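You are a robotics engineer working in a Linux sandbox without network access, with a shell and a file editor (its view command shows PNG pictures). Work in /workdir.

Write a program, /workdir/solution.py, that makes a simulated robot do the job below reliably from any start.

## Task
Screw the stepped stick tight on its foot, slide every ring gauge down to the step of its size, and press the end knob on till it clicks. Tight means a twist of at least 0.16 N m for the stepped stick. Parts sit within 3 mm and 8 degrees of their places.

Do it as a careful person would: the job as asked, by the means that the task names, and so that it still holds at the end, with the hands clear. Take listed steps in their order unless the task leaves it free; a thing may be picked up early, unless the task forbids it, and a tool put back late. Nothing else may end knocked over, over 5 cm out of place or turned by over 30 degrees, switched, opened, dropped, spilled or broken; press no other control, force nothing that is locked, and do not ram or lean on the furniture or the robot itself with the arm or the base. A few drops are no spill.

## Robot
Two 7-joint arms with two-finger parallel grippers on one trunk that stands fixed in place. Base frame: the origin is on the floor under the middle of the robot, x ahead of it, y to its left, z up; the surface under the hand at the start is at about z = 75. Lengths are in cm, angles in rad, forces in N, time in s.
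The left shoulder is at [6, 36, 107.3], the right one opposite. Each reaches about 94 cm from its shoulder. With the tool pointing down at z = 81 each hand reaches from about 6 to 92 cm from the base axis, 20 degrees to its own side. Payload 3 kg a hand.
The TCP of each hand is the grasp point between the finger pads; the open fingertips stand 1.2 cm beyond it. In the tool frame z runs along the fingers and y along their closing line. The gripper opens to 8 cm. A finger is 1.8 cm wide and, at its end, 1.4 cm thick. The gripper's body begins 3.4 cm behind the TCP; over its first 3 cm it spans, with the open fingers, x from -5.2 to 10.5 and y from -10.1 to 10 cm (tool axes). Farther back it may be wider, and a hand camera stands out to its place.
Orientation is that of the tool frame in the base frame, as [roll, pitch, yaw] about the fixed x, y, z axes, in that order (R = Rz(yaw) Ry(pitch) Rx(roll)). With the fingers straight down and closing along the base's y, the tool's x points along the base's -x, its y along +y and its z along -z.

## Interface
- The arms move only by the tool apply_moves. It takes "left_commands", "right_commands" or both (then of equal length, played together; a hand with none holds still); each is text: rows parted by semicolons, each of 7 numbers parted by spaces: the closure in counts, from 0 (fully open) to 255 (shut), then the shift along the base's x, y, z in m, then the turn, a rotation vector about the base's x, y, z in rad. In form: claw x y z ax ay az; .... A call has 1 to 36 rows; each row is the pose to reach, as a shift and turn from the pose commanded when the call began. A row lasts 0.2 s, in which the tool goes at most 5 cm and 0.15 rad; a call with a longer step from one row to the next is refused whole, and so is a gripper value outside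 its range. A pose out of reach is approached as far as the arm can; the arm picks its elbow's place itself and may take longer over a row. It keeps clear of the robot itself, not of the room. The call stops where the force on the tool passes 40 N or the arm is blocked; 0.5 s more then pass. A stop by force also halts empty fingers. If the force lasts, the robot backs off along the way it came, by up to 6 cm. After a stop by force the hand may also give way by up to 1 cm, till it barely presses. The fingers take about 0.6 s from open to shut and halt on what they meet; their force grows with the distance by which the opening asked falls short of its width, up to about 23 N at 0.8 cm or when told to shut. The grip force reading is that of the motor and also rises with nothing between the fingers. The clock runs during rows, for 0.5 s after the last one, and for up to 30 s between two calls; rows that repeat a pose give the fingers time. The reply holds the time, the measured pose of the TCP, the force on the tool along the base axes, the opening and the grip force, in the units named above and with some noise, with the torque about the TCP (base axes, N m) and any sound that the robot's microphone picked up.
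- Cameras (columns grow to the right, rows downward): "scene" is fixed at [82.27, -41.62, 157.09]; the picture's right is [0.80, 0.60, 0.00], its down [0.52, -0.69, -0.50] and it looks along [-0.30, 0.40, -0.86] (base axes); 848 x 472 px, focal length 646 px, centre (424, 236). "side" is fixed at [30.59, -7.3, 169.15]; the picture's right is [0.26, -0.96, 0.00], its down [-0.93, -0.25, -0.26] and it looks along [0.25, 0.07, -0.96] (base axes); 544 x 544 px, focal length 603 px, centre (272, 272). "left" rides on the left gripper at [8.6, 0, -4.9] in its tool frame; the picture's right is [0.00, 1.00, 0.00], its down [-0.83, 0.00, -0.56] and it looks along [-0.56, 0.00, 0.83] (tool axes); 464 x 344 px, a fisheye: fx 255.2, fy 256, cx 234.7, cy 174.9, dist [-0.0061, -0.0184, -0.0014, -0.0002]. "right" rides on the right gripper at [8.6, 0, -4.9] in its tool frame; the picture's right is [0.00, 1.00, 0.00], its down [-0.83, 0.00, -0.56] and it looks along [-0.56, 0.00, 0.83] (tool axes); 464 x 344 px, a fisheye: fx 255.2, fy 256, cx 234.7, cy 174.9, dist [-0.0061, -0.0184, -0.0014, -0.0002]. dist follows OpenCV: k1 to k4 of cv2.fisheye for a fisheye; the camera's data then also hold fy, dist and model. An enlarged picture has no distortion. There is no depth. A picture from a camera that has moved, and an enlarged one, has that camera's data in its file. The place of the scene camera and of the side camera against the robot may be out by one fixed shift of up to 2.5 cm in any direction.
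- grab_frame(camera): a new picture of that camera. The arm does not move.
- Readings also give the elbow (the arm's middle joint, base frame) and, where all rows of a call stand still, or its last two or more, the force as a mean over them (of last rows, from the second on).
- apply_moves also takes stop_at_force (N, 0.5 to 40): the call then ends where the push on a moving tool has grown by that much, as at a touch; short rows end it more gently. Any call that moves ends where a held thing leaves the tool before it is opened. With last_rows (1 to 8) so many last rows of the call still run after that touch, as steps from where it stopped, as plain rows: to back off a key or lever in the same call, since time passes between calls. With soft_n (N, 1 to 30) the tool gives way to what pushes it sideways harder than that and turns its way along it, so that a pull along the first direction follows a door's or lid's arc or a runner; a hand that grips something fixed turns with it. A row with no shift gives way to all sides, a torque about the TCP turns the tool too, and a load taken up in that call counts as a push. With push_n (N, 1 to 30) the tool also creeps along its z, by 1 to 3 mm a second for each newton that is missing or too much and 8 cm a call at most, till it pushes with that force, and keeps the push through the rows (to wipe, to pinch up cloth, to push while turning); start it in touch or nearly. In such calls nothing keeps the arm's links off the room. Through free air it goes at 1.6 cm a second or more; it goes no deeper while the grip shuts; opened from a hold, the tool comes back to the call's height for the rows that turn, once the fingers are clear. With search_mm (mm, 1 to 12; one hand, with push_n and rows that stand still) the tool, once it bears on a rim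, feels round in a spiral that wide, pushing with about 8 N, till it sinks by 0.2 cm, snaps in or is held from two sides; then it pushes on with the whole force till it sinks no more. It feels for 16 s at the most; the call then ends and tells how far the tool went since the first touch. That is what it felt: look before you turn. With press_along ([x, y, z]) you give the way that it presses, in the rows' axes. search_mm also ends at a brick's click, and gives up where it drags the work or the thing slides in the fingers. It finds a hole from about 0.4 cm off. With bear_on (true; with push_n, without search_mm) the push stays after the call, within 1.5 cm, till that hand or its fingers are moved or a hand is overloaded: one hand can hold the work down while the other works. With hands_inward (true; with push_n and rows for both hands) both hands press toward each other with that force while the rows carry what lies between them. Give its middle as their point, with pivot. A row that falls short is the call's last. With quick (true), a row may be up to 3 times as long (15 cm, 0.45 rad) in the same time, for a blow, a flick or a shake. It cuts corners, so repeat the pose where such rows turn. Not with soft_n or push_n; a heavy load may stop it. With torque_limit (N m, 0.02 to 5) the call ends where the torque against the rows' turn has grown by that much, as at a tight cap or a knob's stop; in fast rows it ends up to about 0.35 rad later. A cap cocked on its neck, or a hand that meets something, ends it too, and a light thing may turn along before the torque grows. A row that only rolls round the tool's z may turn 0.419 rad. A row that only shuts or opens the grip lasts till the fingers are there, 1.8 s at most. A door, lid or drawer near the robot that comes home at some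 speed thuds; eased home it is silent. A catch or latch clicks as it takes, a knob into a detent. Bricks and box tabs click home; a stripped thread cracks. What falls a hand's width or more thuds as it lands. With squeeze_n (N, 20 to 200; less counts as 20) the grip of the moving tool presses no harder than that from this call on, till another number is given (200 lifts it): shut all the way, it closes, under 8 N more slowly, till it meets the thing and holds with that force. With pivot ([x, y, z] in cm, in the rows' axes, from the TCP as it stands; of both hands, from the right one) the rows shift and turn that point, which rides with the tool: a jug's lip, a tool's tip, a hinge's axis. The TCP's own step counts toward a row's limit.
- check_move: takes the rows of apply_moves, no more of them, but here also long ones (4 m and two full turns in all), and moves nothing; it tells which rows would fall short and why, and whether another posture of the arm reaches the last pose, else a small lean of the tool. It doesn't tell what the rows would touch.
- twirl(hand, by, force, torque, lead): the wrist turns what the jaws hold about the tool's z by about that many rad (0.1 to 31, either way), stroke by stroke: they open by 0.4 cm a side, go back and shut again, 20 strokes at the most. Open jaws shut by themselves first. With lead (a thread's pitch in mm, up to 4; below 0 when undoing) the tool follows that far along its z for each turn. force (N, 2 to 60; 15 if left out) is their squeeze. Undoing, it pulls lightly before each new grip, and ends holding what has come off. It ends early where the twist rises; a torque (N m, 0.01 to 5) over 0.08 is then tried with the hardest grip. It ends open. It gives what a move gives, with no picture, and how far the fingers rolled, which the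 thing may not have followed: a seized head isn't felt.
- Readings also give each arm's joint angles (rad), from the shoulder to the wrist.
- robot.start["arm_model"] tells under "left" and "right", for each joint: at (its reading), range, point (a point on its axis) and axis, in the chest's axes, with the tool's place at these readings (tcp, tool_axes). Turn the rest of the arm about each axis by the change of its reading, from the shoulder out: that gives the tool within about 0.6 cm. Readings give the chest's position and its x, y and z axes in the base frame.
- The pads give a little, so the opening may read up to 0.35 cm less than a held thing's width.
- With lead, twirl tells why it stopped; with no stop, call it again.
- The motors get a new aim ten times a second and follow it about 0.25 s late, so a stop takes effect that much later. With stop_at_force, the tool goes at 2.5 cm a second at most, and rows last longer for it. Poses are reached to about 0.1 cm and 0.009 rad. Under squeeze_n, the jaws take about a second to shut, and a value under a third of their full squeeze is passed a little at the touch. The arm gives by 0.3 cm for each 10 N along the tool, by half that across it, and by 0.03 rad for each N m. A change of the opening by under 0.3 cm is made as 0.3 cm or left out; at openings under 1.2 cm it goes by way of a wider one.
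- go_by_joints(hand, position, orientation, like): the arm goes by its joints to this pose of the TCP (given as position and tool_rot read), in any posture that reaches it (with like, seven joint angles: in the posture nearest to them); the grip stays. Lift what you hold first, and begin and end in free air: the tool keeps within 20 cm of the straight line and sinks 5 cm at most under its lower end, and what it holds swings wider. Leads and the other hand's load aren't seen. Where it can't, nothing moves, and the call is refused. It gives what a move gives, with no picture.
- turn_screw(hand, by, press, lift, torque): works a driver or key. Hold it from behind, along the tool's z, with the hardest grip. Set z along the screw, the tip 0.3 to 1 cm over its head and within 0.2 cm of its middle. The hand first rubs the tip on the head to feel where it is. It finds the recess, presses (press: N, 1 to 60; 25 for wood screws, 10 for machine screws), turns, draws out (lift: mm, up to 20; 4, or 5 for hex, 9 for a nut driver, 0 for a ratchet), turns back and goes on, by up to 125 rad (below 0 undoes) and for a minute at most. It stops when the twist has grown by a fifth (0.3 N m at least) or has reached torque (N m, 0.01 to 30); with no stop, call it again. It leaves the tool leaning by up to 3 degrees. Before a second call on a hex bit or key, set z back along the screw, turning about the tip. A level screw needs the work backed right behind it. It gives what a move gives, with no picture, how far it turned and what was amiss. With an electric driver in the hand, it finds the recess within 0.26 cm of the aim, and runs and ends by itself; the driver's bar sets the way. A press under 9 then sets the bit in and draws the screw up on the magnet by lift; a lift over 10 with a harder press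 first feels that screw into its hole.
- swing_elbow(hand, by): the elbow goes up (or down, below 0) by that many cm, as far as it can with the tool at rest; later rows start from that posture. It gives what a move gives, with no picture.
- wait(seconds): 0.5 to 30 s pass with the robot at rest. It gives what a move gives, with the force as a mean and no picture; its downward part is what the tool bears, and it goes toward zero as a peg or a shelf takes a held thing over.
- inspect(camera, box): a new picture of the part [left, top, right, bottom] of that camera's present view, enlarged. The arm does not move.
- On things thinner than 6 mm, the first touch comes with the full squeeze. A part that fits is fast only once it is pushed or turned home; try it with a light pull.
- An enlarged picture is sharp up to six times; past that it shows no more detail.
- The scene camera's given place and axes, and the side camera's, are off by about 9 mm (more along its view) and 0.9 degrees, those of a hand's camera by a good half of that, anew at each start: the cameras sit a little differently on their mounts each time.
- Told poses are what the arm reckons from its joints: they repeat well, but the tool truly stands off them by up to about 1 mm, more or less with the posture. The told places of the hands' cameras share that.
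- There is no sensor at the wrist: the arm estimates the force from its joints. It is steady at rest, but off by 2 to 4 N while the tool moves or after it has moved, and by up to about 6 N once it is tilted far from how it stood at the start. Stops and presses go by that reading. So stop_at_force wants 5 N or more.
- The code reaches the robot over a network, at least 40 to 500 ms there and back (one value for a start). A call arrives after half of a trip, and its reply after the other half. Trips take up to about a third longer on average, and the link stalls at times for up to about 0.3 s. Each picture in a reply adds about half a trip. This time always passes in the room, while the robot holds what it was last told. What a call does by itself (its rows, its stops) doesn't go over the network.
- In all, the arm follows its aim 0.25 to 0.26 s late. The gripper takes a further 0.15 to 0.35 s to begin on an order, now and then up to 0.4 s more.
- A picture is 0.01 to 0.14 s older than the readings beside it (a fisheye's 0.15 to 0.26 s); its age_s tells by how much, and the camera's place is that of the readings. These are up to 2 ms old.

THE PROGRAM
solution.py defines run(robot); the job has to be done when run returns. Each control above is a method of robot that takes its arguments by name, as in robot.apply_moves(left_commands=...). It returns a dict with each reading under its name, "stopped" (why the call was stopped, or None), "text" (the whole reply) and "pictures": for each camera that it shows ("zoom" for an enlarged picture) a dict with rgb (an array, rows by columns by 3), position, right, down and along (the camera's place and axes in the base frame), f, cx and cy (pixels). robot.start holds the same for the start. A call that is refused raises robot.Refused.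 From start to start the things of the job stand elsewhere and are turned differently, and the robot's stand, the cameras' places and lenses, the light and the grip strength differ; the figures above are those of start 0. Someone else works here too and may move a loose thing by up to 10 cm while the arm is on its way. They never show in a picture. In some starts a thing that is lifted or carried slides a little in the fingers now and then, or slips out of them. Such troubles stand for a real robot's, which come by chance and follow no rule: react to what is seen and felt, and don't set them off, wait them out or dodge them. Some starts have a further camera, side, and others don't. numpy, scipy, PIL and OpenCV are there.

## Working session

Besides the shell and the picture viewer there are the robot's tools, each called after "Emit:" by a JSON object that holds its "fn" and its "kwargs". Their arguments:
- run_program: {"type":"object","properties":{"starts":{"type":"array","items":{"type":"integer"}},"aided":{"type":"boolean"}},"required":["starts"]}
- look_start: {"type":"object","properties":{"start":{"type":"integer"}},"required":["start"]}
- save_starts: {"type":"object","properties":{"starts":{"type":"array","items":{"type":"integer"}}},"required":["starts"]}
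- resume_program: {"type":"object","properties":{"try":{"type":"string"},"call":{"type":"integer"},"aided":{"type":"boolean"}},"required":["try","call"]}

Start 0 reads:
t: 0.0
left_position: [66.15, 12.83, 102.3]
left_tool_rot: [3.141, 0.002, 3.141]
left_force: [0.0, 0.0, 0.0]
left_wrist_torque: [0.0, 0.0, 0.0]
left_width: 7.99
left_grasp_force: 0.0
left_joint angles: [0.321, 0.332, 0.051, 1.749, -0.019, 1.061, 0.38]
left_elbow: [23.0, 29.89, 134.48]
right_position: [56.74, -40.39, 101.08]
right_tool_rot: [-3.142, 0.0, -3.14]
right_force: [0.0, 0.0, 0.0]
right_wrist_torque: [0.0, 0.0, 0.0]
right_width: 7.99
right_grasp_force: 0.1
right_joint angles: [-0.099, -0.042, 0.014, 2.283, 0.0, 0.899, -0.089]
right_elbow: [12.91, -36.61, 139.21]
chest position: [-0.01, -0.01, 107.31]
chest axes: [[1.0, -0.0002, 0.0], [0.0002, 1.0, 0.0], [0.0, 0.0, 1.0]]
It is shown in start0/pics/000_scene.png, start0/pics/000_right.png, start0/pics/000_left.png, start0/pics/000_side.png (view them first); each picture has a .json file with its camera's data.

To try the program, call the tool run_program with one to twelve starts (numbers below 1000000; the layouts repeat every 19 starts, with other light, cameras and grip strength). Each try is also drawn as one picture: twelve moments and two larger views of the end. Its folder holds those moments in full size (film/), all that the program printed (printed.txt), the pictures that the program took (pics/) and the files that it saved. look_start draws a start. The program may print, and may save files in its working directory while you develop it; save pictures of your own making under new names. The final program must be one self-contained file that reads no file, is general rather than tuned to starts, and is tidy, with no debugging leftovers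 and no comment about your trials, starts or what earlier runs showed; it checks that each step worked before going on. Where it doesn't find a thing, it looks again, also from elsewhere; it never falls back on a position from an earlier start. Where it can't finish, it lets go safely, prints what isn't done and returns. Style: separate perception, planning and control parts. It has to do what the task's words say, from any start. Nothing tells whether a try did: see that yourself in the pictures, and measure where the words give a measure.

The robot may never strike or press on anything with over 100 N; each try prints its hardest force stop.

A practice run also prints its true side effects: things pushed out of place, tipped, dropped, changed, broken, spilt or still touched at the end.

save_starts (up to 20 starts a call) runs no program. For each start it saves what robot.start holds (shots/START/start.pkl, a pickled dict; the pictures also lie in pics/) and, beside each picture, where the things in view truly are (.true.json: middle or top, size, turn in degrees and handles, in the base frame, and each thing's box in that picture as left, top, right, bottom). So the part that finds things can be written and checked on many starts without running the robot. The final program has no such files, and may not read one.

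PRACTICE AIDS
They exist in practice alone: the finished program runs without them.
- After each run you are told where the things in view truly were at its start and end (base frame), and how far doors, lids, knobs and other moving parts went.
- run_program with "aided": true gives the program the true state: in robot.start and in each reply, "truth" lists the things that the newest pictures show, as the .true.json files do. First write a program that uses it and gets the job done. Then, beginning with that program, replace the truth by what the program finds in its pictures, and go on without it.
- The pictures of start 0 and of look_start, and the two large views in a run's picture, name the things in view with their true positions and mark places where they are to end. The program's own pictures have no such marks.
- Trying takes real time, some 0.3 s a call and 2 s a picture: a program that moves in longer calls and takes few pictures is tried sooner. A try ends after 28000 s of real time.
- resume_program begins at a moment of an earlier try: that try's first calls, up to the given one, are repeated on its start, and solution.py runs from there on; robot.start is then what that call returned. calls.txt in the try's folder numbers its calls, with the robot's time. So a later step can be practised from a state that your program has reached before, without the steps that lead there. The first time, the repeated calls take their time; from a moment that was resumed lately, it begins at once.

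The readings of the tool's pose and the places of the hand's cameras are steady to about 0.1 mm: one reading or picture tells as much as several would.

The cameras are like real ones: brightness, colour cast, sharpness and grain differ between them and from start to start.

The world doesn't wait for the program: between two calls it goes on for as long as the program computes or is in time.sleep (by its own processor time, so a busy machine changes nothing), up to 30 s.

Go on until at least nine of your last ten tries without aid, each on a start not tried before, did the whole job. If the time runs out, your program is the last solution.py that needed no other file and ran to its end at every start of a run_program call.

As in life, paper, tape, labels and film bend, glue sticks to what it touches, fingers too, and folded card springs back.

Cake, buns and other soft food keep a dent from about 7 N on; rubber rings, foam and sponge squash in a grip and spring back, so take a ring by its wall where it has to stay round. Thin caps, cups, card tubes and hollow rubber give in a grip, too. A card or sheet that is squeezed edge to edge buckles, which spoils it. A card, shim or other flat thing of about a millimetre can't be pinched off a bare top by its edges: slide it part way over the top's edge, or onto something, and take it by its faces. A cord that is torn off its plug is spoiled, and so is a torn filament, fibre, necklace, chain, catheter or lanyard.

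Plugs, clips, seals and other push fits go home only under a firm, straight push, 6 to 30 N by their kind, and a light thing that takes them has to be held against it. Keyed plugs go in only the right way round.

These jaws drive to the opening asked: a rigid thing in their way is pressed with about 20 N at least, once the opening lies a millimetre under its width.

```bash
cd /workdir; ls -laR . | head -50; cat start0/pics/*.json; nproc; free -g; python3 -c "import cv2, numpy, scipy; print(cv2.__version__, numpy.__version__, scipy.__version__)"; python3 --version
```

```text
.:
total 16
drwxr-xr-x  4 agent agent 4096 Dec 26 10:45 .
drwxr-xr-x 22 root  root  4096 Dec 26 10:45 ..
drwxr-xr-x  2 agent agent 4096 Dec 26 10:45 pics
drwxr-xr-x  3 agent agent 4096 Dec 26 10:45 start0

./pics:
total 8
drwxr-xr-x 2 agent agent 4096 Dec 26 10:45 .
drwxr-xr-x 4 agent agent 4096 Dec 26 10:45 ..

./start0:
total 12
drwxr-xr-x 3 agent agent 4096 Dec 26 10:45 .
drwxr-xr-x 4 agent agent 4096 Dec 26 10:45 ..
drwxr-xr-x 2 agent agent 4096 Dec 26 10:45 pics

./start0/pics:
total 1392
drwxr-xr-x 2 agent agent   4096 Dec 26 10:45 .
drwxr-xr-x 3 agent agent   4096 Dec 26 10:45 ..
-rw-r--r-- 1 agent agent    272 Jan  1  1970 000_left.json
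-rw-r--r-- 1 agent agent 236712 Jan  1  1970 000_left.png
-rw-r--r-- 1 agent agent    273 Jan  1  1970 000_right.json
-rw-r--r-- 1 agent agent 187435 Jan  1  1970 000_right.png
-rw-r--r-- 1 agent agent    196 Jan  1  1970 000_scene.json
-rw-r--r-- 1 agent agent 549713 Jan  1  1970 000_scene.png
-rw-r--r-- 1 agent agent    194 Jan  1  1970 000_side.json
-rw-r--r-- 1 agent agent 419094 Jan  1  1970 000_side.png
{"position": [57.59, 12.81, 107.19], "right": [0.0013, 1.0, 0.0015], "down": [0.8261, -0.0019, 0.5636], "along": [0.5636, 0.0006, -0.8261], "f": 255.2, "cx": 234.7, "cy": 174.9, "fy": 256.0, "dist": [-0.0061, -0.0184, -0.0014, -0.0002], "model": "fisheye", "age_s": 0.214}{"position": [48.16, -40.34, 105.97], "right": [0.0002, 1.0, 0.0012], "down": [0.8265, -0.0009, 0.5629], "along": [0.5629, 0.0008, -0.8265], "f": 255.2, "cx": 234.7, "cy": 174.9, "fy": 256.0, "dist": [-0.0061, -0.0184, -0.0014, -0.0002], "model": "fisheye", "age_s": 0.232}{"position": [82.27, -41.62, 157.09], "right": [0.7999, 0.6002, 0.0], "down": [0.5183, -0.6908, -0.5042], "along": [-0.3026, 0.4033, -0.8636], "f": 646.0, "cx": 424.0, "cy": 236.0, "age_s": 0.055}{"position": [30.59, -7.3, 169.15], "right": [0.2634, -0.9647, 0.0], "down": [-0.9306, -0.254, -0.2636], "along": [0.2543, 0.0694, -0.9646], "f": 602.7, "cx": 272.0, "cy": 272.0, "age_s": 0.065}2
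               total        used        free      shared  buff/cache   available
Mem:               3           0           3           0           0           3
Swap:              0           0           0
4.12.0 2.3.5 1.16.1
Python 3.13.15
```

View /workdir/start0/pics/000_scene.png

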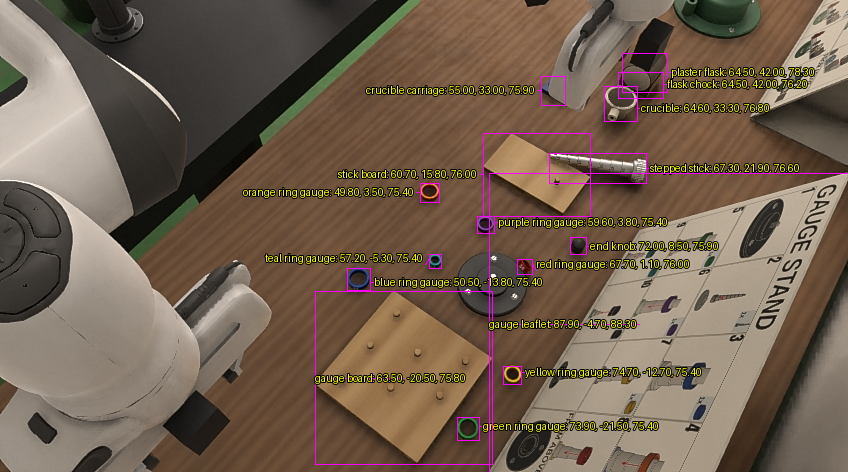

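View /workdir/start0/pics/000_right.png

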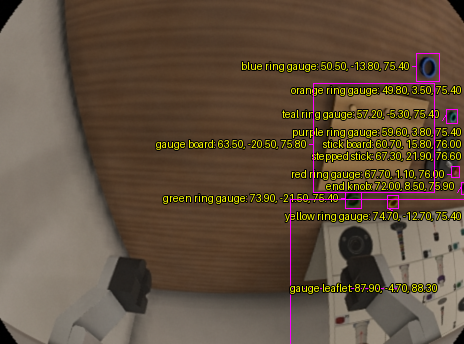

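View /workdir/start0/pics/000_left.png

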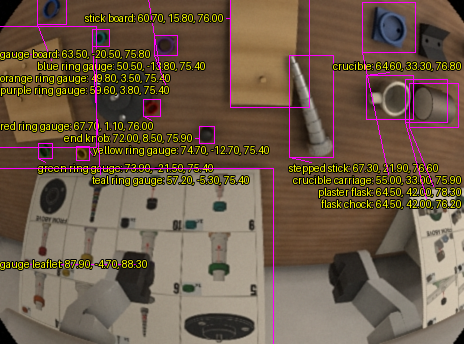

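View /workdir/start0/pics/000_side.png

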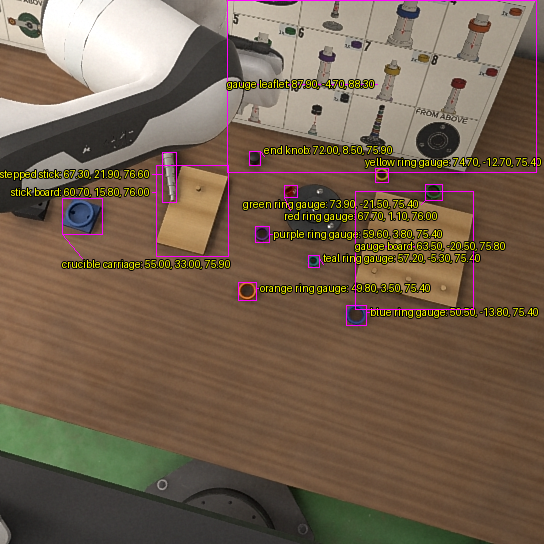

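Emit:
{"fn": "save_starts", "kwargs": {"starts": [0,1,2,3,4,5,6,7,8,9,10,11,12,13,14,15,16,17,18]}}

```text
shots/0: start.pkl, pics/000_scene.true.json, pics/000_right.true.json, pics/000_left.true.json, pics/000_side.true.json
shots/1: start.pkl, pics/000_scene.true.json, pics/000_right.true.json, pics/000_left.true.json, pics/000_side.true.json
shots/2: start.pkl, pics/000_scene.true.json, pics/000_right.true.json, pics/000_left.true.json, pics/000_side.true.json
shots/3: start.pkl, pics/000_scene.true.json, pics/000_right.true.json, pics/000_left.true.json, pics/000_side.true.json
shots/4: start.pkl, pics/000_scene.true.json, pics/000_right.true.json, pics/000_left.true.json, pics/000_side.true.json
shots/5: start.pkl, pics/000_scene.true.json, pics/000_right.true.json, pics/000_left.true.json, pics/000_side.true.json
shots/6: start.pkl, pics/000_scene.true.json, pics/000_right.true.json, pics/000_left.true.json, pics/000_side.true.json
shots/7: start.pkl, pics/000_scene.true.json, pics/000_right.true.json, pics/000_left.true.json, pics/000_side.true.json
shots/8: start.pkl, pics/000_scene.true.json, pics/000_right.true.json, pics/000_left.true.json, pics/000_side.true.json
shots/9: start.pkl, pics/000_scene.true.json, pics/000_right.true.json, pics/000_left.true.json, pics/000_side.true.json
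shots/10: start.pkl, pics/000_scene.true.json, pics/000_right.true.json, pics/000_left.true.json, pics/000_side.true.json
shots/11: start.pkl, pics/000_scene.true.json, pics/000_right.true.json, pics/000_left.true.json, pics/000_side.true.json
shots/12: start.pkl, pics/000_scene.true.json, pics/000_right.true.json, pics/000_left.true.json, pics/000_side.true.json
shots/13: start.pkl, pics/000_scene.true.json, pics/000_right.true.json, pics/000_left.true.json, pics/000_side.true.json
shots/14: start.pkl, pics/000_scene.true.json, pics/000_right.true.json, pics/000_left.true.json, pics/000_side.true.json
shots/15: start.pkl, pics/000_scene.true.json, pics/000_right.true.json, pics/000_left.true.json, pics/000_side.true.json
shots/16: start.pkl, pics/000_scene.true.json, pics/000_right.true.json, pics/000_left.true.json, pics/000_side.true.json
shots/17: start.pkl, pics/000_scene.true.json, pics/000_right.true.json, pics/000_left.true.json, pics/000_side.true.json
shots/18: start.pkl, pics/000_scene.true.json, pics/000_right.true.json, pics/000_left.true.json, pics/000_side.true.json
```

```bash
cd /workdir; ls shots/0 shots/0/pics; cat shots/0/pics/000_scene.true.json; echo; python3 -c "
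import pickle
d=pickle.load(open('shots/0/start.pkl','rb'))
for k,v in d.items():
    if k=='pictures':
        for c,p in v.items(): print(c,{a:(b if a!='rgb' else b.shape) for a,b in p.items()})
    else: print(k,v)
"
```

```text
shots/0:
pics
start.pkl

shots/0/pics:
000_left.json
000_left.png
000_left.true.json
000_right.json
000_right.png
000_right.true.json
000_scene.json
000_scene.png
000_scene.true.json
000_side.json
000_side.png
000_side.true.json
{"time_s": 0.0, "things": [{"name": "blue ring gauge", "centre": [50.5, -13.8, 75.4], "size": [3.0, 3.0, 0.9], "yaw": -95.0, "tilt": 0, "foot_top_z": [75.0, 75.9], "box": [347, 268, 370, 290]}, {"name": "orange ring gauge", "centre": [49.8, 3.5, 75.4], "size": [2.8, 2.8, 0.9], "yaw": -21.0, "tilt": 0, "foot_top_z": [75.0, 75.9], "box": [420, 183, 439, 202]}, {"name": "green ring gauge", "centre": [73.9, -21.5, 75.4], "size": [2.6, 2.6, 0.9], "yaw": -85.0, "tilt": 0, "foot_top_z": [75.0, 75.9], "box": [457, 417, 479, 440]}, {"name": "purple ring gauge", "centre": [59.6, 3.8, 75.4], "size": [2.4, 2.4, 0.9], "yaw": -52.0, "tilt": 0, "foot_top_z": [75.0, 75.9], "box": [477, 216, 494, 233]}, {"name": "yellow ring gauge", "centre": [74.7, -12.7, 75.4], "size": [2.2, 2.2, 0.9], "yaw": 111.0, "tilt": 0, "foot_top_z": [75.0, 75.9], "box": [503, 366, 521, 384]}, {"name": "red ring gauge", "centre": [67.7, 1.1, 76.0], "size": [2.0, 2.0, 0.9], "yaw": -16.0, "tilt": 46, "foot_top_z": [74.8, 77.2], "box": [517, 259, 532, 274]}, {"name": "teal ring gauge", "centre": [57.2, -5.3, 75.4], "size": [1.8, 1.8, 0.9], "yaw": 13.0, "tilt": 0, "foot_top_z": [75.0, 75.9], "box": [429, 254, 441, 268]}, {"name": "stepped stick", "centre": [67.3, 21.9, 76.6], "size": [3.4, 3.4, 13.9], "yaw": 115.0, "tilt": 91, "foot_top_z": [74.2, 79.1], "box": [549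, 153, 646, 183]}, {"name": "end knob", "centre": [72.0, 8.5, 75.9], "size": [1.9, 1.9, 1.9], "yaw": 79.0, "tilt": 0, "foot_top_z": [75.0, 76.9], "box": [570, 237, 586, 254]}, {"name": "stick board", "centre": [60.7, 15.8, 76.0], "size": [8.0, 14.0, 2.0], "yaw": -90.0, "tilt": 0, "foot_top_z": [75.0, 77.0], "box": [483, 133, 590, 216]}, {"name": "crucible", "centre": [64.6, 33.3, 76.8], "size": [6.3, 4.8, 3.7], "yaw": -80.0, "tilt": 0, "foot_top_z": [75.0, 78.7], "box": [604, 86, 637, 121]}, {"name": "gauge board", "centre": [63.5, -20.5, 75.8], "size": [16.0, 16.0, 1.6], "yaw": -90.0, "tilt": 0, "foot_top_z": [75.0, 76.6], "box": [315, 291, 492, 464]}, {"name": "gauge leaflet", "centre": [87.9, -4.7, 88.3], "size": [42.0, 19.3, 26.5], "yaw": -89.0, "tilt": 0, "foot_top_z": [75.0, 101.5], "box": [489, 173, 848, 472]}, {"name": "crucible carriage", "centre": [55.0, 33.0, 75.9], "size": [4.8, 4.8, 1.8], "yaw": -93.0, "tilt": 0, "foot_top_z": [75.0, 76.8], "box": [541, 76, 565, 105]}, {"name": "plaster flask", "centre": [64.5, 42.0, 78.3], "size": [5.5, 5.0, 5.0], "yaw": -90.0, "tilt": 1, "foot_top_z": [75.8, 80.9], "box": [622, 53, 667, 92]}, {"name": "flask chock", "centre": [64.5, 42.0, 76.2], "size": [4.4, 5.2, 2.4], "yaw": -90.0, "tilt": 0, "foot_top_z": [75.0, 77.4], "box": [618, 72, 663, 98]}]}
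stopped None
text t: 0.0
left_position: [66.15, 12.83, 102.3]
left_tool_rot: [3.141, 0.002, 3.141]
left_force: [0.0, 0.0, 0.0]
left_wrist_torque: [0.0, 0.0, 0.0]
left_width: 7.99
left_grasp_force: 0.0
left_joint angles: [0.321, 0.332, 0.051, 1.749, -0.019, 1.061, 0.38]
left_elbow: [23.0, 29.89, 134.48]
right_position: [56.74, -40.39, 101.08]
right_tool_rot: [-3.142, 0.0, -3.14]
right_force: [0.0, 0.0, 0.0]
right_wrist_torque: [0.0, 0.0, 0.0]
right_width: 7.99
right_grasp_force: 0.1
right_joint angles: [-0.099, -0.042, 0.014, 2.283, 0.0, 0.899, -0.089]
right_elbow: [12.91, -36.61, 139.21]
chest position: [-0.01, -0.01, 107.31]
chest axes: [[1.0, -0.0002, 0.0], [0.0002, 1.0, 0.0], [0.0, 0.0, 1.0]]
t 0.0
left_position [66.15, 12.83, 102.3]
left_tool_rot [3.141, 0.002, 3.141]
left_force [0.0, 0.0, 0.0]
left_wrist_torque [0.0, 0.0, 0.0]
left_width 7.99
left_grasp_force 0.0
left_joint angles [0.321, 0.332, 0.051, 1.749, -0.019, 1.061, 0.38]
left_elbow [23.0, 29.89, 134.48]
right_position [56.74, -40.39, 101.08]
right_tool_rot [-3.142, 0.0, -3.14]
right_force [0.0, 0.0, 0.0]
right_wrist_torque [0.0, 0.0, 0.0]
right_width 7.99
right_grasp_force 0.1
right_joint angles [-0.099, -0.042, 0.014, 2.283, 0.0, 0.899, -0.089]
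right_elbow [12.91, -36.61, 139.21]
chest position [-0.01, -0.01, 107.31]
chest axes [[1.0, -0.0002, 0.0], [0.0002, 1.0, 0.0], [0.0, 0.0, 1.0]]
scene {'position': array([ 82.27, -41.62, 157.09]), 'right': array([0.7999, 0.6002, 0.    ]), 'down': array([ 0.5183, -0.6908, -0.5042]), 'along': array([-0.3026,  0.4033, -0.8636]), 'f': 646.0, 'cx': 424.0, 'cy': 236.0, 'age_s': 0.055, 'rgb': (472, 848, 3)}
right {'position': array([ 48.16, -40.34, 105.97]), 'right': array([2.0e-04, 1.0e+00, 1.2e-03]), 'down': array([ 0.8265, -0.0009,  0.5629]), 'along': array([ 5.629e-01,  8.000e-04, -8.265e-01]), 'f': 255.2, 'cx': 234.7, 'cy': 174.9, 'fy': 256.0, 'dist': array([-0.0061, -0.0184, -0.0014, -0.0002]), 'model': 'fisheye', 'age_s': 0.232, 'rgb': (344, 464, 3)}
left {'position': array([ 57.59,  12.81, 107.19]), 'right': array([0.0013, 1.    , 0.0015]), 'down': array([ 0.8261, -0.0019,  0.5636]), 'along': array([ 5.636e-01,  6.000e-04, -8.261e-01]), 'f': 255.2, 'cx': 234.7, 'cy': 174.9, 'fy': 256.0, 'dist': array([-0.0061, -0.0184, -0.0014, -0.0002]), 'model': 'fisheye', 'age_s': 0.214, 'rgb': (344, 464, 3)}
side {'position': array([ 30.59,  -7.3 , 169.15]), 'right': array([ 0.2634, -0.9647,  0.    ]), 'down': array([-0.9306, -0.254 , -0.2636]), 'along': array([ 0.2543,  0.0694, -0.9646]), 'f': 602.7, 'cx': 272.0, 'cy': 272.0, 'age_s': 0.065, 'rgb': (544, 544, 3)}
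arm_model {'left': {'at': [0.32184, 0.33161, 0.05131, 1.74847, -0.01955, 1.06116, 0.37978], 'range': [[-2.86234, 2.86234], [-1.72788, 1.72788], [-2.86234, 2.86234], [0.10472, 3.03687], [-2.86234, 2.86234], [-0.57596, 3.12414], [-3.64774, 2.07694]], 'point': [[6.0, 36.0, 0.0], [6.0, 36.0, 0.0], [15.76, 32.75, 29.88], [23.02, 29.88, 27.2], [57.95, 16.11, 15.69], [57.95, 16.11, 15.69], [66.14, 12.85, 5.0]], 'axis': [[0.0, 0.0, -1.0], [0.3163, 0.9487, 0.0], [-0.3088, 0.103, -0.9455], [0.3618, 0.9321, -0.0167], [-0.8111, 0.3236, 0.4872], [0.3707, 0.9287, 0.0004], [-0.0009, 0.0, 1.0]], 'slides': [False, False, False, False, False, False, False], 'tcp': [66.15, 12.85, -5.0], 'tool_axes': [[-1.0, 0.0, -0.0009], [0.0, 1.0, 0.0], [0.0009, 0.0, -1.0]]}, 'right': {'at': [-0.09983, -0.04154, 0.01326, 2.28359, 0.0007, 0.89919, -0.08814], 'range': [[-2.86234, 2.86234], [-1.72788, 1.72788], [-2.86234, 2.86234], [0.10472, 3.03687], [-2.86234, 2.86234], [-0.57596, 3.12414], [-3.64774, 2.07694]], 'point': [[6.0, -36.0, 0.0], [6.0, -36.0, 0.0], [4.69, -35.87, 31.57], [12.91, -36.58, 31.92], [47.97, -39.63, 14.49], [47.97, -39.63, 14.49], [56.74, -40.4, 3.79]], 'axis': [[0.0, 0.0, 1.0], [0.0996, 0.995, 0.0], [-0.0413, 0.0041, 0.9991], [0.0864, 0.9963, -0.0005], [0.7801, -0.068, -0.622], [0.0868, 0.9962, 0.0], [0.0004, -0.0001, -1.0]], 'slides': [False, False, False, False, False, False, False], 'tcp': [56.75, -40.4, -6.21], 'tool_axes': [[-1.0, -0.0013, -0.0004], [-0.0013, 1.0, -0.0001], [0.0004, -0.0001, -1.0]]}}
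```

```bash
cd /workdir; python3 -c "
import pickle,json,glob,numpy as np
from PIL import Image
for s in range(19):
    d=pickle.load(open(f'shots/{s}/start.pkl','rb'))
    th={}
    for f in glob.glob(f'shots/{s}/pics/*.true.json'):
        for t in json.load(open(f))['things']: th[t['name']]=t
    print('==',s,d['left_position'],d['right_position'],d['chest position'],list(d['pictures']), d['pictures']['scene']['position'], d['pictures']['scene']['f'],d['pictures']['scene']['rgb'].shape, d['pictures']['left']['rgb'].shape,d['pictures']['left']['f'])
    for n,t in th.items(): print('   ',n,t['centre'],t['size'],t['yaw'],t['tilt'],t['foot_top_z'])
" > all.txt; head -150 all.txt
```

```text
== 0 [66.15, 12.83, 102.3] [56.74, -40.39, 101.08] [-0.01, -0.01, 107.31] ['scene', 'right', 'left', 'side'] [ 82.27 -41.62 157.09] 646.0 (472, 848, 3) (344, 464, 3) 255.2
    blue ring gauge [50.5, -13.8, 75.4] [3.0, 3.0, 0.9] -95.0 0 [75.0, 75.9]
    orange ring gauge [49.8, 3.5, 75.4] [2.8, 2.8, 0.9] -21.0 0 [75.0, 75.9]
    green ring gauge [73.9, -21.5, 75.4] [2.6, 2.6, 0.9] -85.0 0 [75.0, 75.9]
    purple ring gauge [59.6, 3.8, 75.4] [2.4, 2.4, 0.9] -52.0 0 [75.0, 75.9]
    yellow ring gauge [74.7, -12.7, 75.4] [2.2, 2.2, 0.9] 111.0 0 [75.0, 75.9]
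    red ring gauge [67.7, 1.1, 76.0] [2.0, 2.0, 0.9] -16.0 46 [74.8, 77.2]
    teal ring gauge [57.2, -5.3, 75.4] [1.8, 1.8, 0.9] 13.0 0 [75.0, 75.9]
    stepped stick [67.3, 21.9, 76.6] [3.4, 3.4, 13.9] 115.0 91 [74.2, 79.1]
    end knob [72.0, 8.5, 75.9] [1.9, 1.9, 1.9] 79.0 0 [75.0, 76.9]
    stick board [60.7, 15.8, 76.0] [8.0, 14.0, 2.0] -90.0 0 [75.0, 77.0]
    crucible [64.6, 33.3, 76.8] [6.3, 4.8, 3.7] -80.0 0 [75.0, 78.7]
    gauge board [63.5, -20.5, 75.8] [16.0, 16.0, 1.6] -90.0 0 [75.0, 76.6]
    gauge leaflet [87.9, -4.7, 88.3] [42.0, 19.3, 26.5] -89.0 0 [75.0, 101.5]
    crucible carriage [55.0, 33.0, 75.9] [4.8, 4.8, 1.8] -93.0 0 [75.0, 76.8]
    plaster flask [64.5, 42.0, 78.3] [5.5, 5.0, 5.0] -90.0 1 [75.8, 80.9]
    flask chock [64.5, 42.0, 76.2] [4.4, 5.2, 2.4] -90.0 0 [75.0, 77.4]
== 1 [57.11, 26.38, 102.0] [48.55, -21.61, 105.57] [-0.01, 0.0, 107.3] ['scene', 'right', 'left', 'side'] [ 72.5   66.79 133.54] 572.8 (472, 848, 3) (344, 464, 3) 255.2
    blue ring gauge [69.0, 5.2, 76.4] [3.0, 3.0, 0.9] -167.0 6 [75.8, 77.0]
    orange ring gauge [49.8, 16.7, 75.4] [2.8, 2.8, 0.9] -151.0 0 [75.0, 75.9]
    green ring gauge [76.4, 19.1, 75.4] [2.6, 2.6, 0.9] -10.0 0 [75.0, 75.9]
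    purple ring gauge [76.3, -9.0, 75.4] [2.4, 2.4, 0.9] -153.0 0 [75.0, 75.9]
    yellow ring gauge [79.6, -19.8, 75.4] [2.2, 2.2, 0.9] -141.0 0 [75.0, 75.9]
    red ring gauge [77.4, 13.6, 75.4] [2.0, 2.0, 0.9] 155.0 0 [75.0, 75.9]
    teal ring gauge [65.2, -25.5, 75.4] [1.8, 1.8, 0.9] -172.0 0 [75.0, 75.9]
    stepped stick [62.1, 12.2, 76.2] [3.4, 3.4, 13.9] -85.0 96 [73.5, 78.9]
    end knob [50.2, 29.9, 75.9] [1.9, 1.9, 1.9] 27.0 0 [75.0, 76.9]
    stick board [63.5, 23.5, 76.0] [8.0, 14.0, 2.0] -90.0 0 [75.0, 77.0]
    crucible carriage [55.0, 43.0, 75.9] [4.8, 4.8, 1.8] -93.0 0 [75.0, 76.8]
    crucible [64.6, 43.3, 76.8] [6.3, 4.8, 3.7] -80.0 0 [75.0, 78.7]
    gauge board [63.5, -10.5, 75.8] [16.0, 16.0, 1.6] -90.0 0 [75.0, 76.6]
    plaster flask [64.5, 52.0, 78.3] [5.5, 5.0, 5.0] -90.0 1 [75.8, 80.9]
    flask cradle [55.0, 51.5, 76.3] [4.8, 5.2, 2.7] -86.0 0 [75.0, 77.7]
    flask chock [64.5, 52.0, 76.2] [4.4, 5.2, 2.4] -90.0 0 [75.0, 77.4]
== 2 [60.4, 12.04, 103.11] [59.93, -31.05, 109.14] [-0.0, -0.0, 107.29] ['scene', 'right', 'left', 'side'] [ 19.22  77.29 161.39] 648.4 (472, 848, 3) (344, 464, 3) 255.2
    blue ring gauge [48.9, 3.9, 75.4] [3.0, 3.0, 0.9] -106.0 0 [75.0, 75.9]
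    orange ring gauge [63.9, -21.1, 76.4] [2.8, 2.8, 0.9] 163.0 0 [76.0, 76.9]
    green ring gauge [58.3, -31.8, 75.4] [2.6, 2.6, 0.9] -121.0 0 [75.0, 75.9]
    purple ring gauge [70.2, -12.3, 75.4] [2.4, 2.4, 0.9] 136.0 0 [75.0, 75.9]
    yellow ring gauge [70.7, -19.9, 75.4] [2.2, 2.2, 0.9] 144.0 0 [75.0, 75.9]
    red ring gauge [38.9, -13.5, 75.4] [2.0, 2.0, 0.9] -41.0 0 [75.0, 75.9]
    teal ring gauge [69.7, 7.3, 75.4] [1.8, 1.8, 0.9] 27.0 0 [75.0, 75.9]
    stepped stick [72.0, 3.5, 76.2] [3.4, 3.4, 13.9] 97.0 96 [73.6, 78.8]
    end knob [65.9, 3.7, 75.9] [1.9, 1.9, 1.9] -160.0 0 [75.0, 76.9]
    stick board [58.5, 13.5, 76.0] [8.0, 14.0, 2.0] -90.0 0 [75.0, 77.0]
    crucible [59.6, 33.3, 76.8] [6.3, 4.8, 3.7] -80.0 0 [75.0, 78.7]
    gauge leaflet [87.0, 0.6, 88.3] [42.0, 19.3, 26.5] -89.0 0 [75.0, 101.5]
    crucible carriage [50.0, 33.0, 75.9] [4.8, 4.8, 1.8] -93.0 0 [75.0, 76.8]
    gauge board [57.3, -17.3, 75.8] [16.0, 16.0, 1.6] -80.0 0 [75.0, 76.6]
    plaster flask [59.5, 42.0, 78.3] [5.5, 5.0, 5.0] -90.0 1 [75.8, 80.9]
    flask chock [59.5, 42.0, 76.2] [4.4, 5.2, 2.4] -90.0 0 [75.0, 77.4]
== 3 [55.53, 19.5, 109.69] [47.41, -22.72, 109.21] [-0.0, -0.02, 107.3] ['scene', 'right', 'left', 'side'] [ 78.84 -36.77 160.29] 580.0 (472, 848, 3) (344, 464, 3) 255.2
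    blue ring gauge [65.6, 1.0, 76.0] [3.0, 3.0, 0.9] -89.0 21 [75.0, 76.9]
    orange ring gauge [50.6, 6.8, 75.4] [2.8, 2.8, 0.9] 139.0 0 [75.0, 75.9]
    green ring gauge [74.0, -10.3, 75.4] [2.6, 2.6, 0.9] 50.0 0 [75.0, 75.9]
    purple ring gauge [70.8, -23.0, 75.4] [2.4, 2.4, 0.9] -9.0 0 [75.0, 75.9]
    yellow ring gauge [45.8, -22.4, 75.4] [2.2, 2.2, 0.9] -166.0 0 [75.0, 75.9]
    red ring gauge [62.3, -14.6, 76.4] [2.0, 2.0, 0.9] -27.0 0 [76.0, 76.9]
    teal ring gauge [44.6, -4.5, 75.4] [1.8, 1.8, 0.9] -148.0 0 [75.0, 75.9]
    stepped stick [69.2, 14.0, 76.7] [3.4, 3.4, 13.9] -29.0 101 [73.5, 79.9]
    end knob [72.9, 2.6, 75.9] [1.9, 1.9, 1.9] 128.0 0 [75.0, 76.9]
    stick board [60.3, 18.3, 76.0] [8.0, 14.0, 2.0] -94.0 0 [75.0, 77.0]
    gauge board [63.5, -10.5, 75.8] [16.0, 16.0, 1.6] -90.0 0 [75.0, 76.6]
    crucible carriage [55.0, 43.0, 75.9] [4.8, 4.8, 1.8] -93.0 0 [75.0, 76.8]
    crucible [64.6, 43.3, 76.8] [6.3, 4.8, 3.7] -80.0 0 [75.0, 78.7]
    gauge leaflet [88.1, 9.6, 88.3] [42.0, 19.3, 26.5] -91.0 0 [75.0, 101.5]
== 4 [51.84, 20.56, 100.65] [48.17, -25.25, 102.03] [-0.01, 0.01, 107.3] ['scene', 'right', 'left', 'side'] [ 80.32  49.   148.44] 608.5 (472, 848, 3) (344, 464, 3) 255.2
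    blue ring gauge [76.5, -25.4, 75.4] [3.0, 3.0, 0.9] -108.0 0 [75.0, 75.9]
    orange ring gauge [72.9, 3.2, 75.4] [2.8, 2.8, 0.9] -57.0 0 [75.0, 75.9]
    green ring gauge [56.3, -3.9, 75.4] [2.6, 2.6, 0.9] -48.0 0 [75.0, 75.9]
    purple ring gauge [42.5, -16.4, 75.4] [2.4, 2.4, 0.9] 128.0 0 [75.0, 75.9]
    yellow ring gauge [75.8, 12.6, 75.4] [2.2, 2.2, 0.9] -158.0 0 [75.0, 75.9]
    red ring gauge [74.7, -6.8, 75.4] [2.0, 2.0, 0.9] -106.0 0 [75.0, 75.9]
    teal ring gauge [76.5, -1.4, 75.4] [1.8, 1.8, 0.9] 79.0 0 [75.0, 75.9]
    stepped stick [53.0, 5.0, 76.2] [3.4, 3.4, 13.9] 111.0 96 [73.6, 78.7]
    end knob [59.0, 21.8, 75.9] [1.9, 1.9, 1.9] -175.0 0 [75.0, 76.9]
    crucible carriage [55.0, 33.0, 75.9] [4.8, 4.8, 1.8] -93.0 0 [75.0, 76.8]
    stick board [64.3, 14.2, 76.0] [8.0, 14.0, 2.0] -87.0 0 [75.0, 77.0]
    crucible [64.6, 33.3, 76.8] [6.3, 4.8, 3.7] -80.0 0 [75.0, 78.7]
    gauge board [63.5, -20.5, 75.8] [16.0, 16.0, 1.6] -90.0 0 [75.0, 76.6]
    flask cradle [55.0, 41.5, 76.3] [4.8, 5.2, 2.7] -86.0 0 [75.0, 77.7]
    plaster flask [64.5, 42.0, 78.3] [5.5, 5.0, 5.0] -90.0 1 [75.8, 80.9]
    flask chock [64.5, 42.0, 76.2] [4.4, 5.2, 2.4] -90.0 0 [75.0, 77.4]
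== 5 [67.46, 18.42, 105.64] [61.12, -28.29, 105.46] [-0.0, -0.01, 107.3] ['scene', 'right', 'left', 'side'] [ 24.68  51.99 138.35] 571.1 (472, 848, 3) (344, 464, 3) 255.2
    blue ring gauge [57.1, 2.7, 75.4] [3.0, 3.0, 0.9] -17.0 0 [75.0, 75.9]
    orange ring gauge [72.5, -40.6, 75.4] [2.8, 2.8, 0.9] 87.0 0 [75.0, 75.9]
    green ring gauge [63.7, 0.9, 75.4] [2.6, 2.6, 0.9] -71.0 0 [75.0, 75.9]
    purple ring gauge [52.2, -16.5, 76.0] [2.4, 2.4, 0.9] 53.0 32 [74.8, 77.1]
    yellow ring gauge [75.1, -4.2, 75.4] [2.2, 2.2, 0.9] -142.0 0 [75.0, 75.9]
    red ring gauge [75.2, -14.4, 75.4] [2.0, 2.0, 0.9] -32.0 0 [75.0, 75.9]
    teal ring gauge [56.9, -9.3, 75.4] [1.8, 1.8, 0.9] -115.0 0 [75.0, 75.9]
    stepped stick [53.5, 17.0, 76.7] [3.4, 3.4, 13.9] -44.0 90 [75.0, 78.4]
    end knob [69.2, -1.7, 75.9] [1.9, 1.9, 1.9] -115.0 0 [75.0, 76.9]
    gauge board [60.4, -24.8, 75.8] [16.0, 16.0, 1.6] -89.0 0 [75.0, 76.6]
    crucible [64.6, 28.3, 76.8] [6.3, 4.8, 3.7] -80.0 0 [75.0, 78.7]
    stick board [61.3, 10.8, 76.0] [8.0, 14.0, 2.0] -84.0 0 [75.0, 77.0]
    plaster flask [64.5, 37.0, 78.3] [5.5, 5.0, 5.0] -90.0 1 [75.8, 80.9]
    crucible carriage [55.0, 28.0, 75.9] [4.8, 4.8, 1.8] -93.0 0 [75.0, 76.8]
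    flask chock [64.5, 37.0, 76.2] [4.4, 5.2, 2.4] -90.0 0 [75.0, 77.4]
    flask cradle [55.0, 36.5, 76.3] [4.8, 5.2, 2.7] -86.0 0 [75.0, 77.7]
== 6 [45.39, 30.18, 107.3] [51.78, -15.31, 110.29] [0.02, -0.02, 107.29] ['scene', 'right', 'left', 'side'] [ 45.14  54.77 154.89] 567.5 (472, 848, 3) (344, 464, 3) 255.2
    blue ring gauge [58.3, 6.8, 75.4] [3.0, 3.0, 0.9] -35.0 0 [75.0, 75.9]
    orange ring gauge [58.2, 13.4, 75.4] [2.8, 2.8, 0.9] -80.0 0 [75.0, 75.9]
    green ring gauge [77.3, 14.8, 75.4] [2.6, 2.6, 0.9] -111.0 0 [75.0, 75.9]
    purple ring gauge [49.6, 4.7, 75.4] [2.4, 2.4, 0.9] 177.0 0 [75.0, 75.9]
    yellow ring gauge [65.3, -1.0, 75.4] [2.2, 2.2, 0.9] -29.0 0 [75.0, 75.9]
    red ring gauge [69.6, -5.4, 75.9] [2.0, 2.0, 0.9] 2.0 90 [74.6, 77.3]
    teal ring gauge [63.4, 12.9, 75.4] [1.8, 1.8, 0.9] -29.0 0 [75.0, 75.9]
    stepped stick [57.6, 30.3, 76.6] [3.4, 3.4, 13.9] -77.0 91 [74.8, 78.4]
    end knob [63.8, 32.9, 75.9] [1.9, 1.9, 1.9] -40.0 0 [75.0, 76.9]
    crucible carriage [60.0, 43.0, 75.9] [4.8, 4.8, 1.8] -93.0 0 [75.0, 76.8]
    stick board [65.5, 23.2, 76.0] [8.0, 14.0, 2.0] -79.0 0 [75.0, 77.0]
    gauge board [71.3, -14.6, 75.8] [16.0, 16.0, 1.6] -91.0 0 [75.0, 76.6]
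    flask cradle [60.0, 51.5, 76.3] [4.8, 5.2, 2.7] -86.0 0 [75.0, 77.7]
    crucible [69.6, 43.3, 76.8] [6.3, 4.8, 3.7] -80.0 0 [75.0, 78.7]
    plaster flask [69.5, 52.0, 78.3] [5.5, 5.0, 5.0] -90.0 1 [75.8, 80.9]
== 7 [57.85, 32.75, 101.26] [53.25, -14.01, 107.69] [0.01, 0.02, 107.31] ['scene', 'right', 'left', 'side'] [ 10.09  62.12 136.36] 648.4 (472, 848, 3) (344, 464, 3) 255.2
    blue ring gauge [71.7, 12.6, 75.4] [3.0, 3.0, 0.9] 51.0 0 [75.0, 75.9]
    orange ring gauge [48.4, 0.7, 75.4] [2.8, 2.8, 0.9] 58.0 0 [75.0, 75.9]
    green ring gauge [52.2, 13.1, 75.4] [2.6, 2.6, 0.9] 25.0 0 [75.0, 75.9]
    purple ring gauge [73.2, -6.9, 76.1] [2.4, 2.4, 0.9] -59.0 37 [74.7, 77.4]
    yellow ring gauge [57.4, 14.8, 75.4] [2.2, 2.2, 0.9] -48.0 0 [75.0, 75.9]
    red ring gauge [56.5, 1.6, 75.4] [2.0, 2.0, 0.9] 24.0 0 [75.0, 75.9]
    teal ring gauge [57.1, -16.0, 76.4] [1.8, 1.8, 0.9] 95.0 0 [76.0, 76.9]
    stepped stick [68.2, 28.4, 76.7] [3.4, 3.4, 13.9] 151.0 89 [74.7, 78.7]
    end knob [75.1, 0.1, 75.9] [1.9, 1.9, 1.9] 75.0 0 [75.0, 76.9]
    crucible [64.6, 43.3, 76.8] [6.3, 4.8, 3.7] -80.0 0 [75.0, 78.7]
    crucible carriage [55.0, 43.0, 75.9] [4.8, 4.8, 1.8] -93.0 0 [75.0, 76.8]
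    stick board [64.1, 23.5, 76.0] [8.0, 14.0, 2.0] -96.0 0 [75.0, 77.0]
    plaster flask [64.5, 52.0, 78.3] [5.5, 5.0, 5.0] -90.0 1 [75.8, 80.9]
    flask cradle [55.0, 51.5, 76.3] [4.8, 5.2, 2.7] -86.0 0 [75.0, 77.7]
    flask chock [64.5, 52.0, 76.2] [4.4, 5.2, 2.4] -90.0 0 [75.0, 77.4]
    gauge board [64.4, -10.9, 75.8] [16.0, 16.0, 1.6] -92.0 0 [75.0, 76.6]
== 8 [53.34, 20.63, 104.88] [50.21, -23.14, 110.24] [-0.01, 0.0, 107.29] ['scene', 'right', 'left', 'side'] [ 67.29  45.3  156.7 ] 561.8 (472, 848, 3) (344, 464, 3) 255.2
    blue ring gauge [73.1, -27.4, 75.4] [3.0, 3.0, 0.9] 6.0 0 [75.0, 75.9]
    orange ring gauge [76.0, 0.3, 75.4] [2.8, 2.8, 0.9] -138.0 0 [75.0, 75.9]
    green ring gauge [54.0, -3.2, 75.4] [2.6, 2.6, 0.9] -10.0 0 [75.0, 75.9]
    purple ring gauge [48.9, -27.2, 75.4] [2.4, 2.4, 0.9] 62.0 0 [75.0, 75.9]
    yellow ring gauge [51.5, -9.4, 75.4] [2.2, 2.2, 0.9] -133.0 0 [75.0, 75.9]
    red ring gauge [61.5, -31.3, 75.4] [2.0, 2.0, 0.9] -23.0 0 [75.0, 75.9]
    teal ring gauge [73.4, 14.9, 75.4] [1.8, 1.8, 0.9] -24.0 0 [75.0, 75.9]
    stepped stick [60.3, 16.0, 76.2] [3.4, 3.4, 13.9] 49.0 96 [73.1, 79.2]
    end knob [49.9, 8.9, 76.9] [1.9, 1.9, 1.9] 40.0 0 [76.0, 77.9]
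    stick board [54.9, 9.5, 76.0] [8.0, 14.0, 2.0] -119.0 0 [75.0, 77.0]
    crucible carriage [55.0, 38.0, 75.9] [4.8, 4.8, 1.8] -93.0 0 [75.0, 76.8]
    crucible [64.6, 38.3, 76.8] [6.3, 4.8, 3.7] -80.0 0 [75.0, 78.7]
    gauge board [63.5, -15.5, 75.8] [16.0, 16.0, 1.6] -90.0 0 [75.0, 76.6]
    flask cradle [55.0, 46.5, 76.3] [4.8, 5.2, 2.7] -86.0 0 [75.0, 77.7]
    plaster flask [64.5, 47.0, 78.3] [5.5, 5.0, 5.0] -90.0 1 [75.8, 80.9]
    flask chock [64.5, 47.0, 76.2] [4.4, 5.2, 2.4] -90.0 0 [75.0, 77.4]
```

```bash
cd /workdir; mkdir -p tmp; python3 -c "
import pickle,numpy as np,cv2
ims=[]
for s in range(19):
    d=pickle.load(open(f'shots/{s}/start.pkl','rb'))
    im=d['pictures']['scene']['rgb'][:,:,::-1].copy()
    im=cv2.resize(im,(848,472))
    cv2.putText(im,str(s),(10,30),0,1,(0,255,255),2)
    ims.append(im)
ims.append(ims[0]*0)
for k in range(0,20,6):
    g=ims[k:k+6]
    while len(g)<6: g.append(ims[-1])
    cv2.imwrite(f'tmp/m{k}.png',np.vstack([np.hstack(g[i:i+2]) for i in range(0,6,2)]))
"
```

```text
(no output)
```

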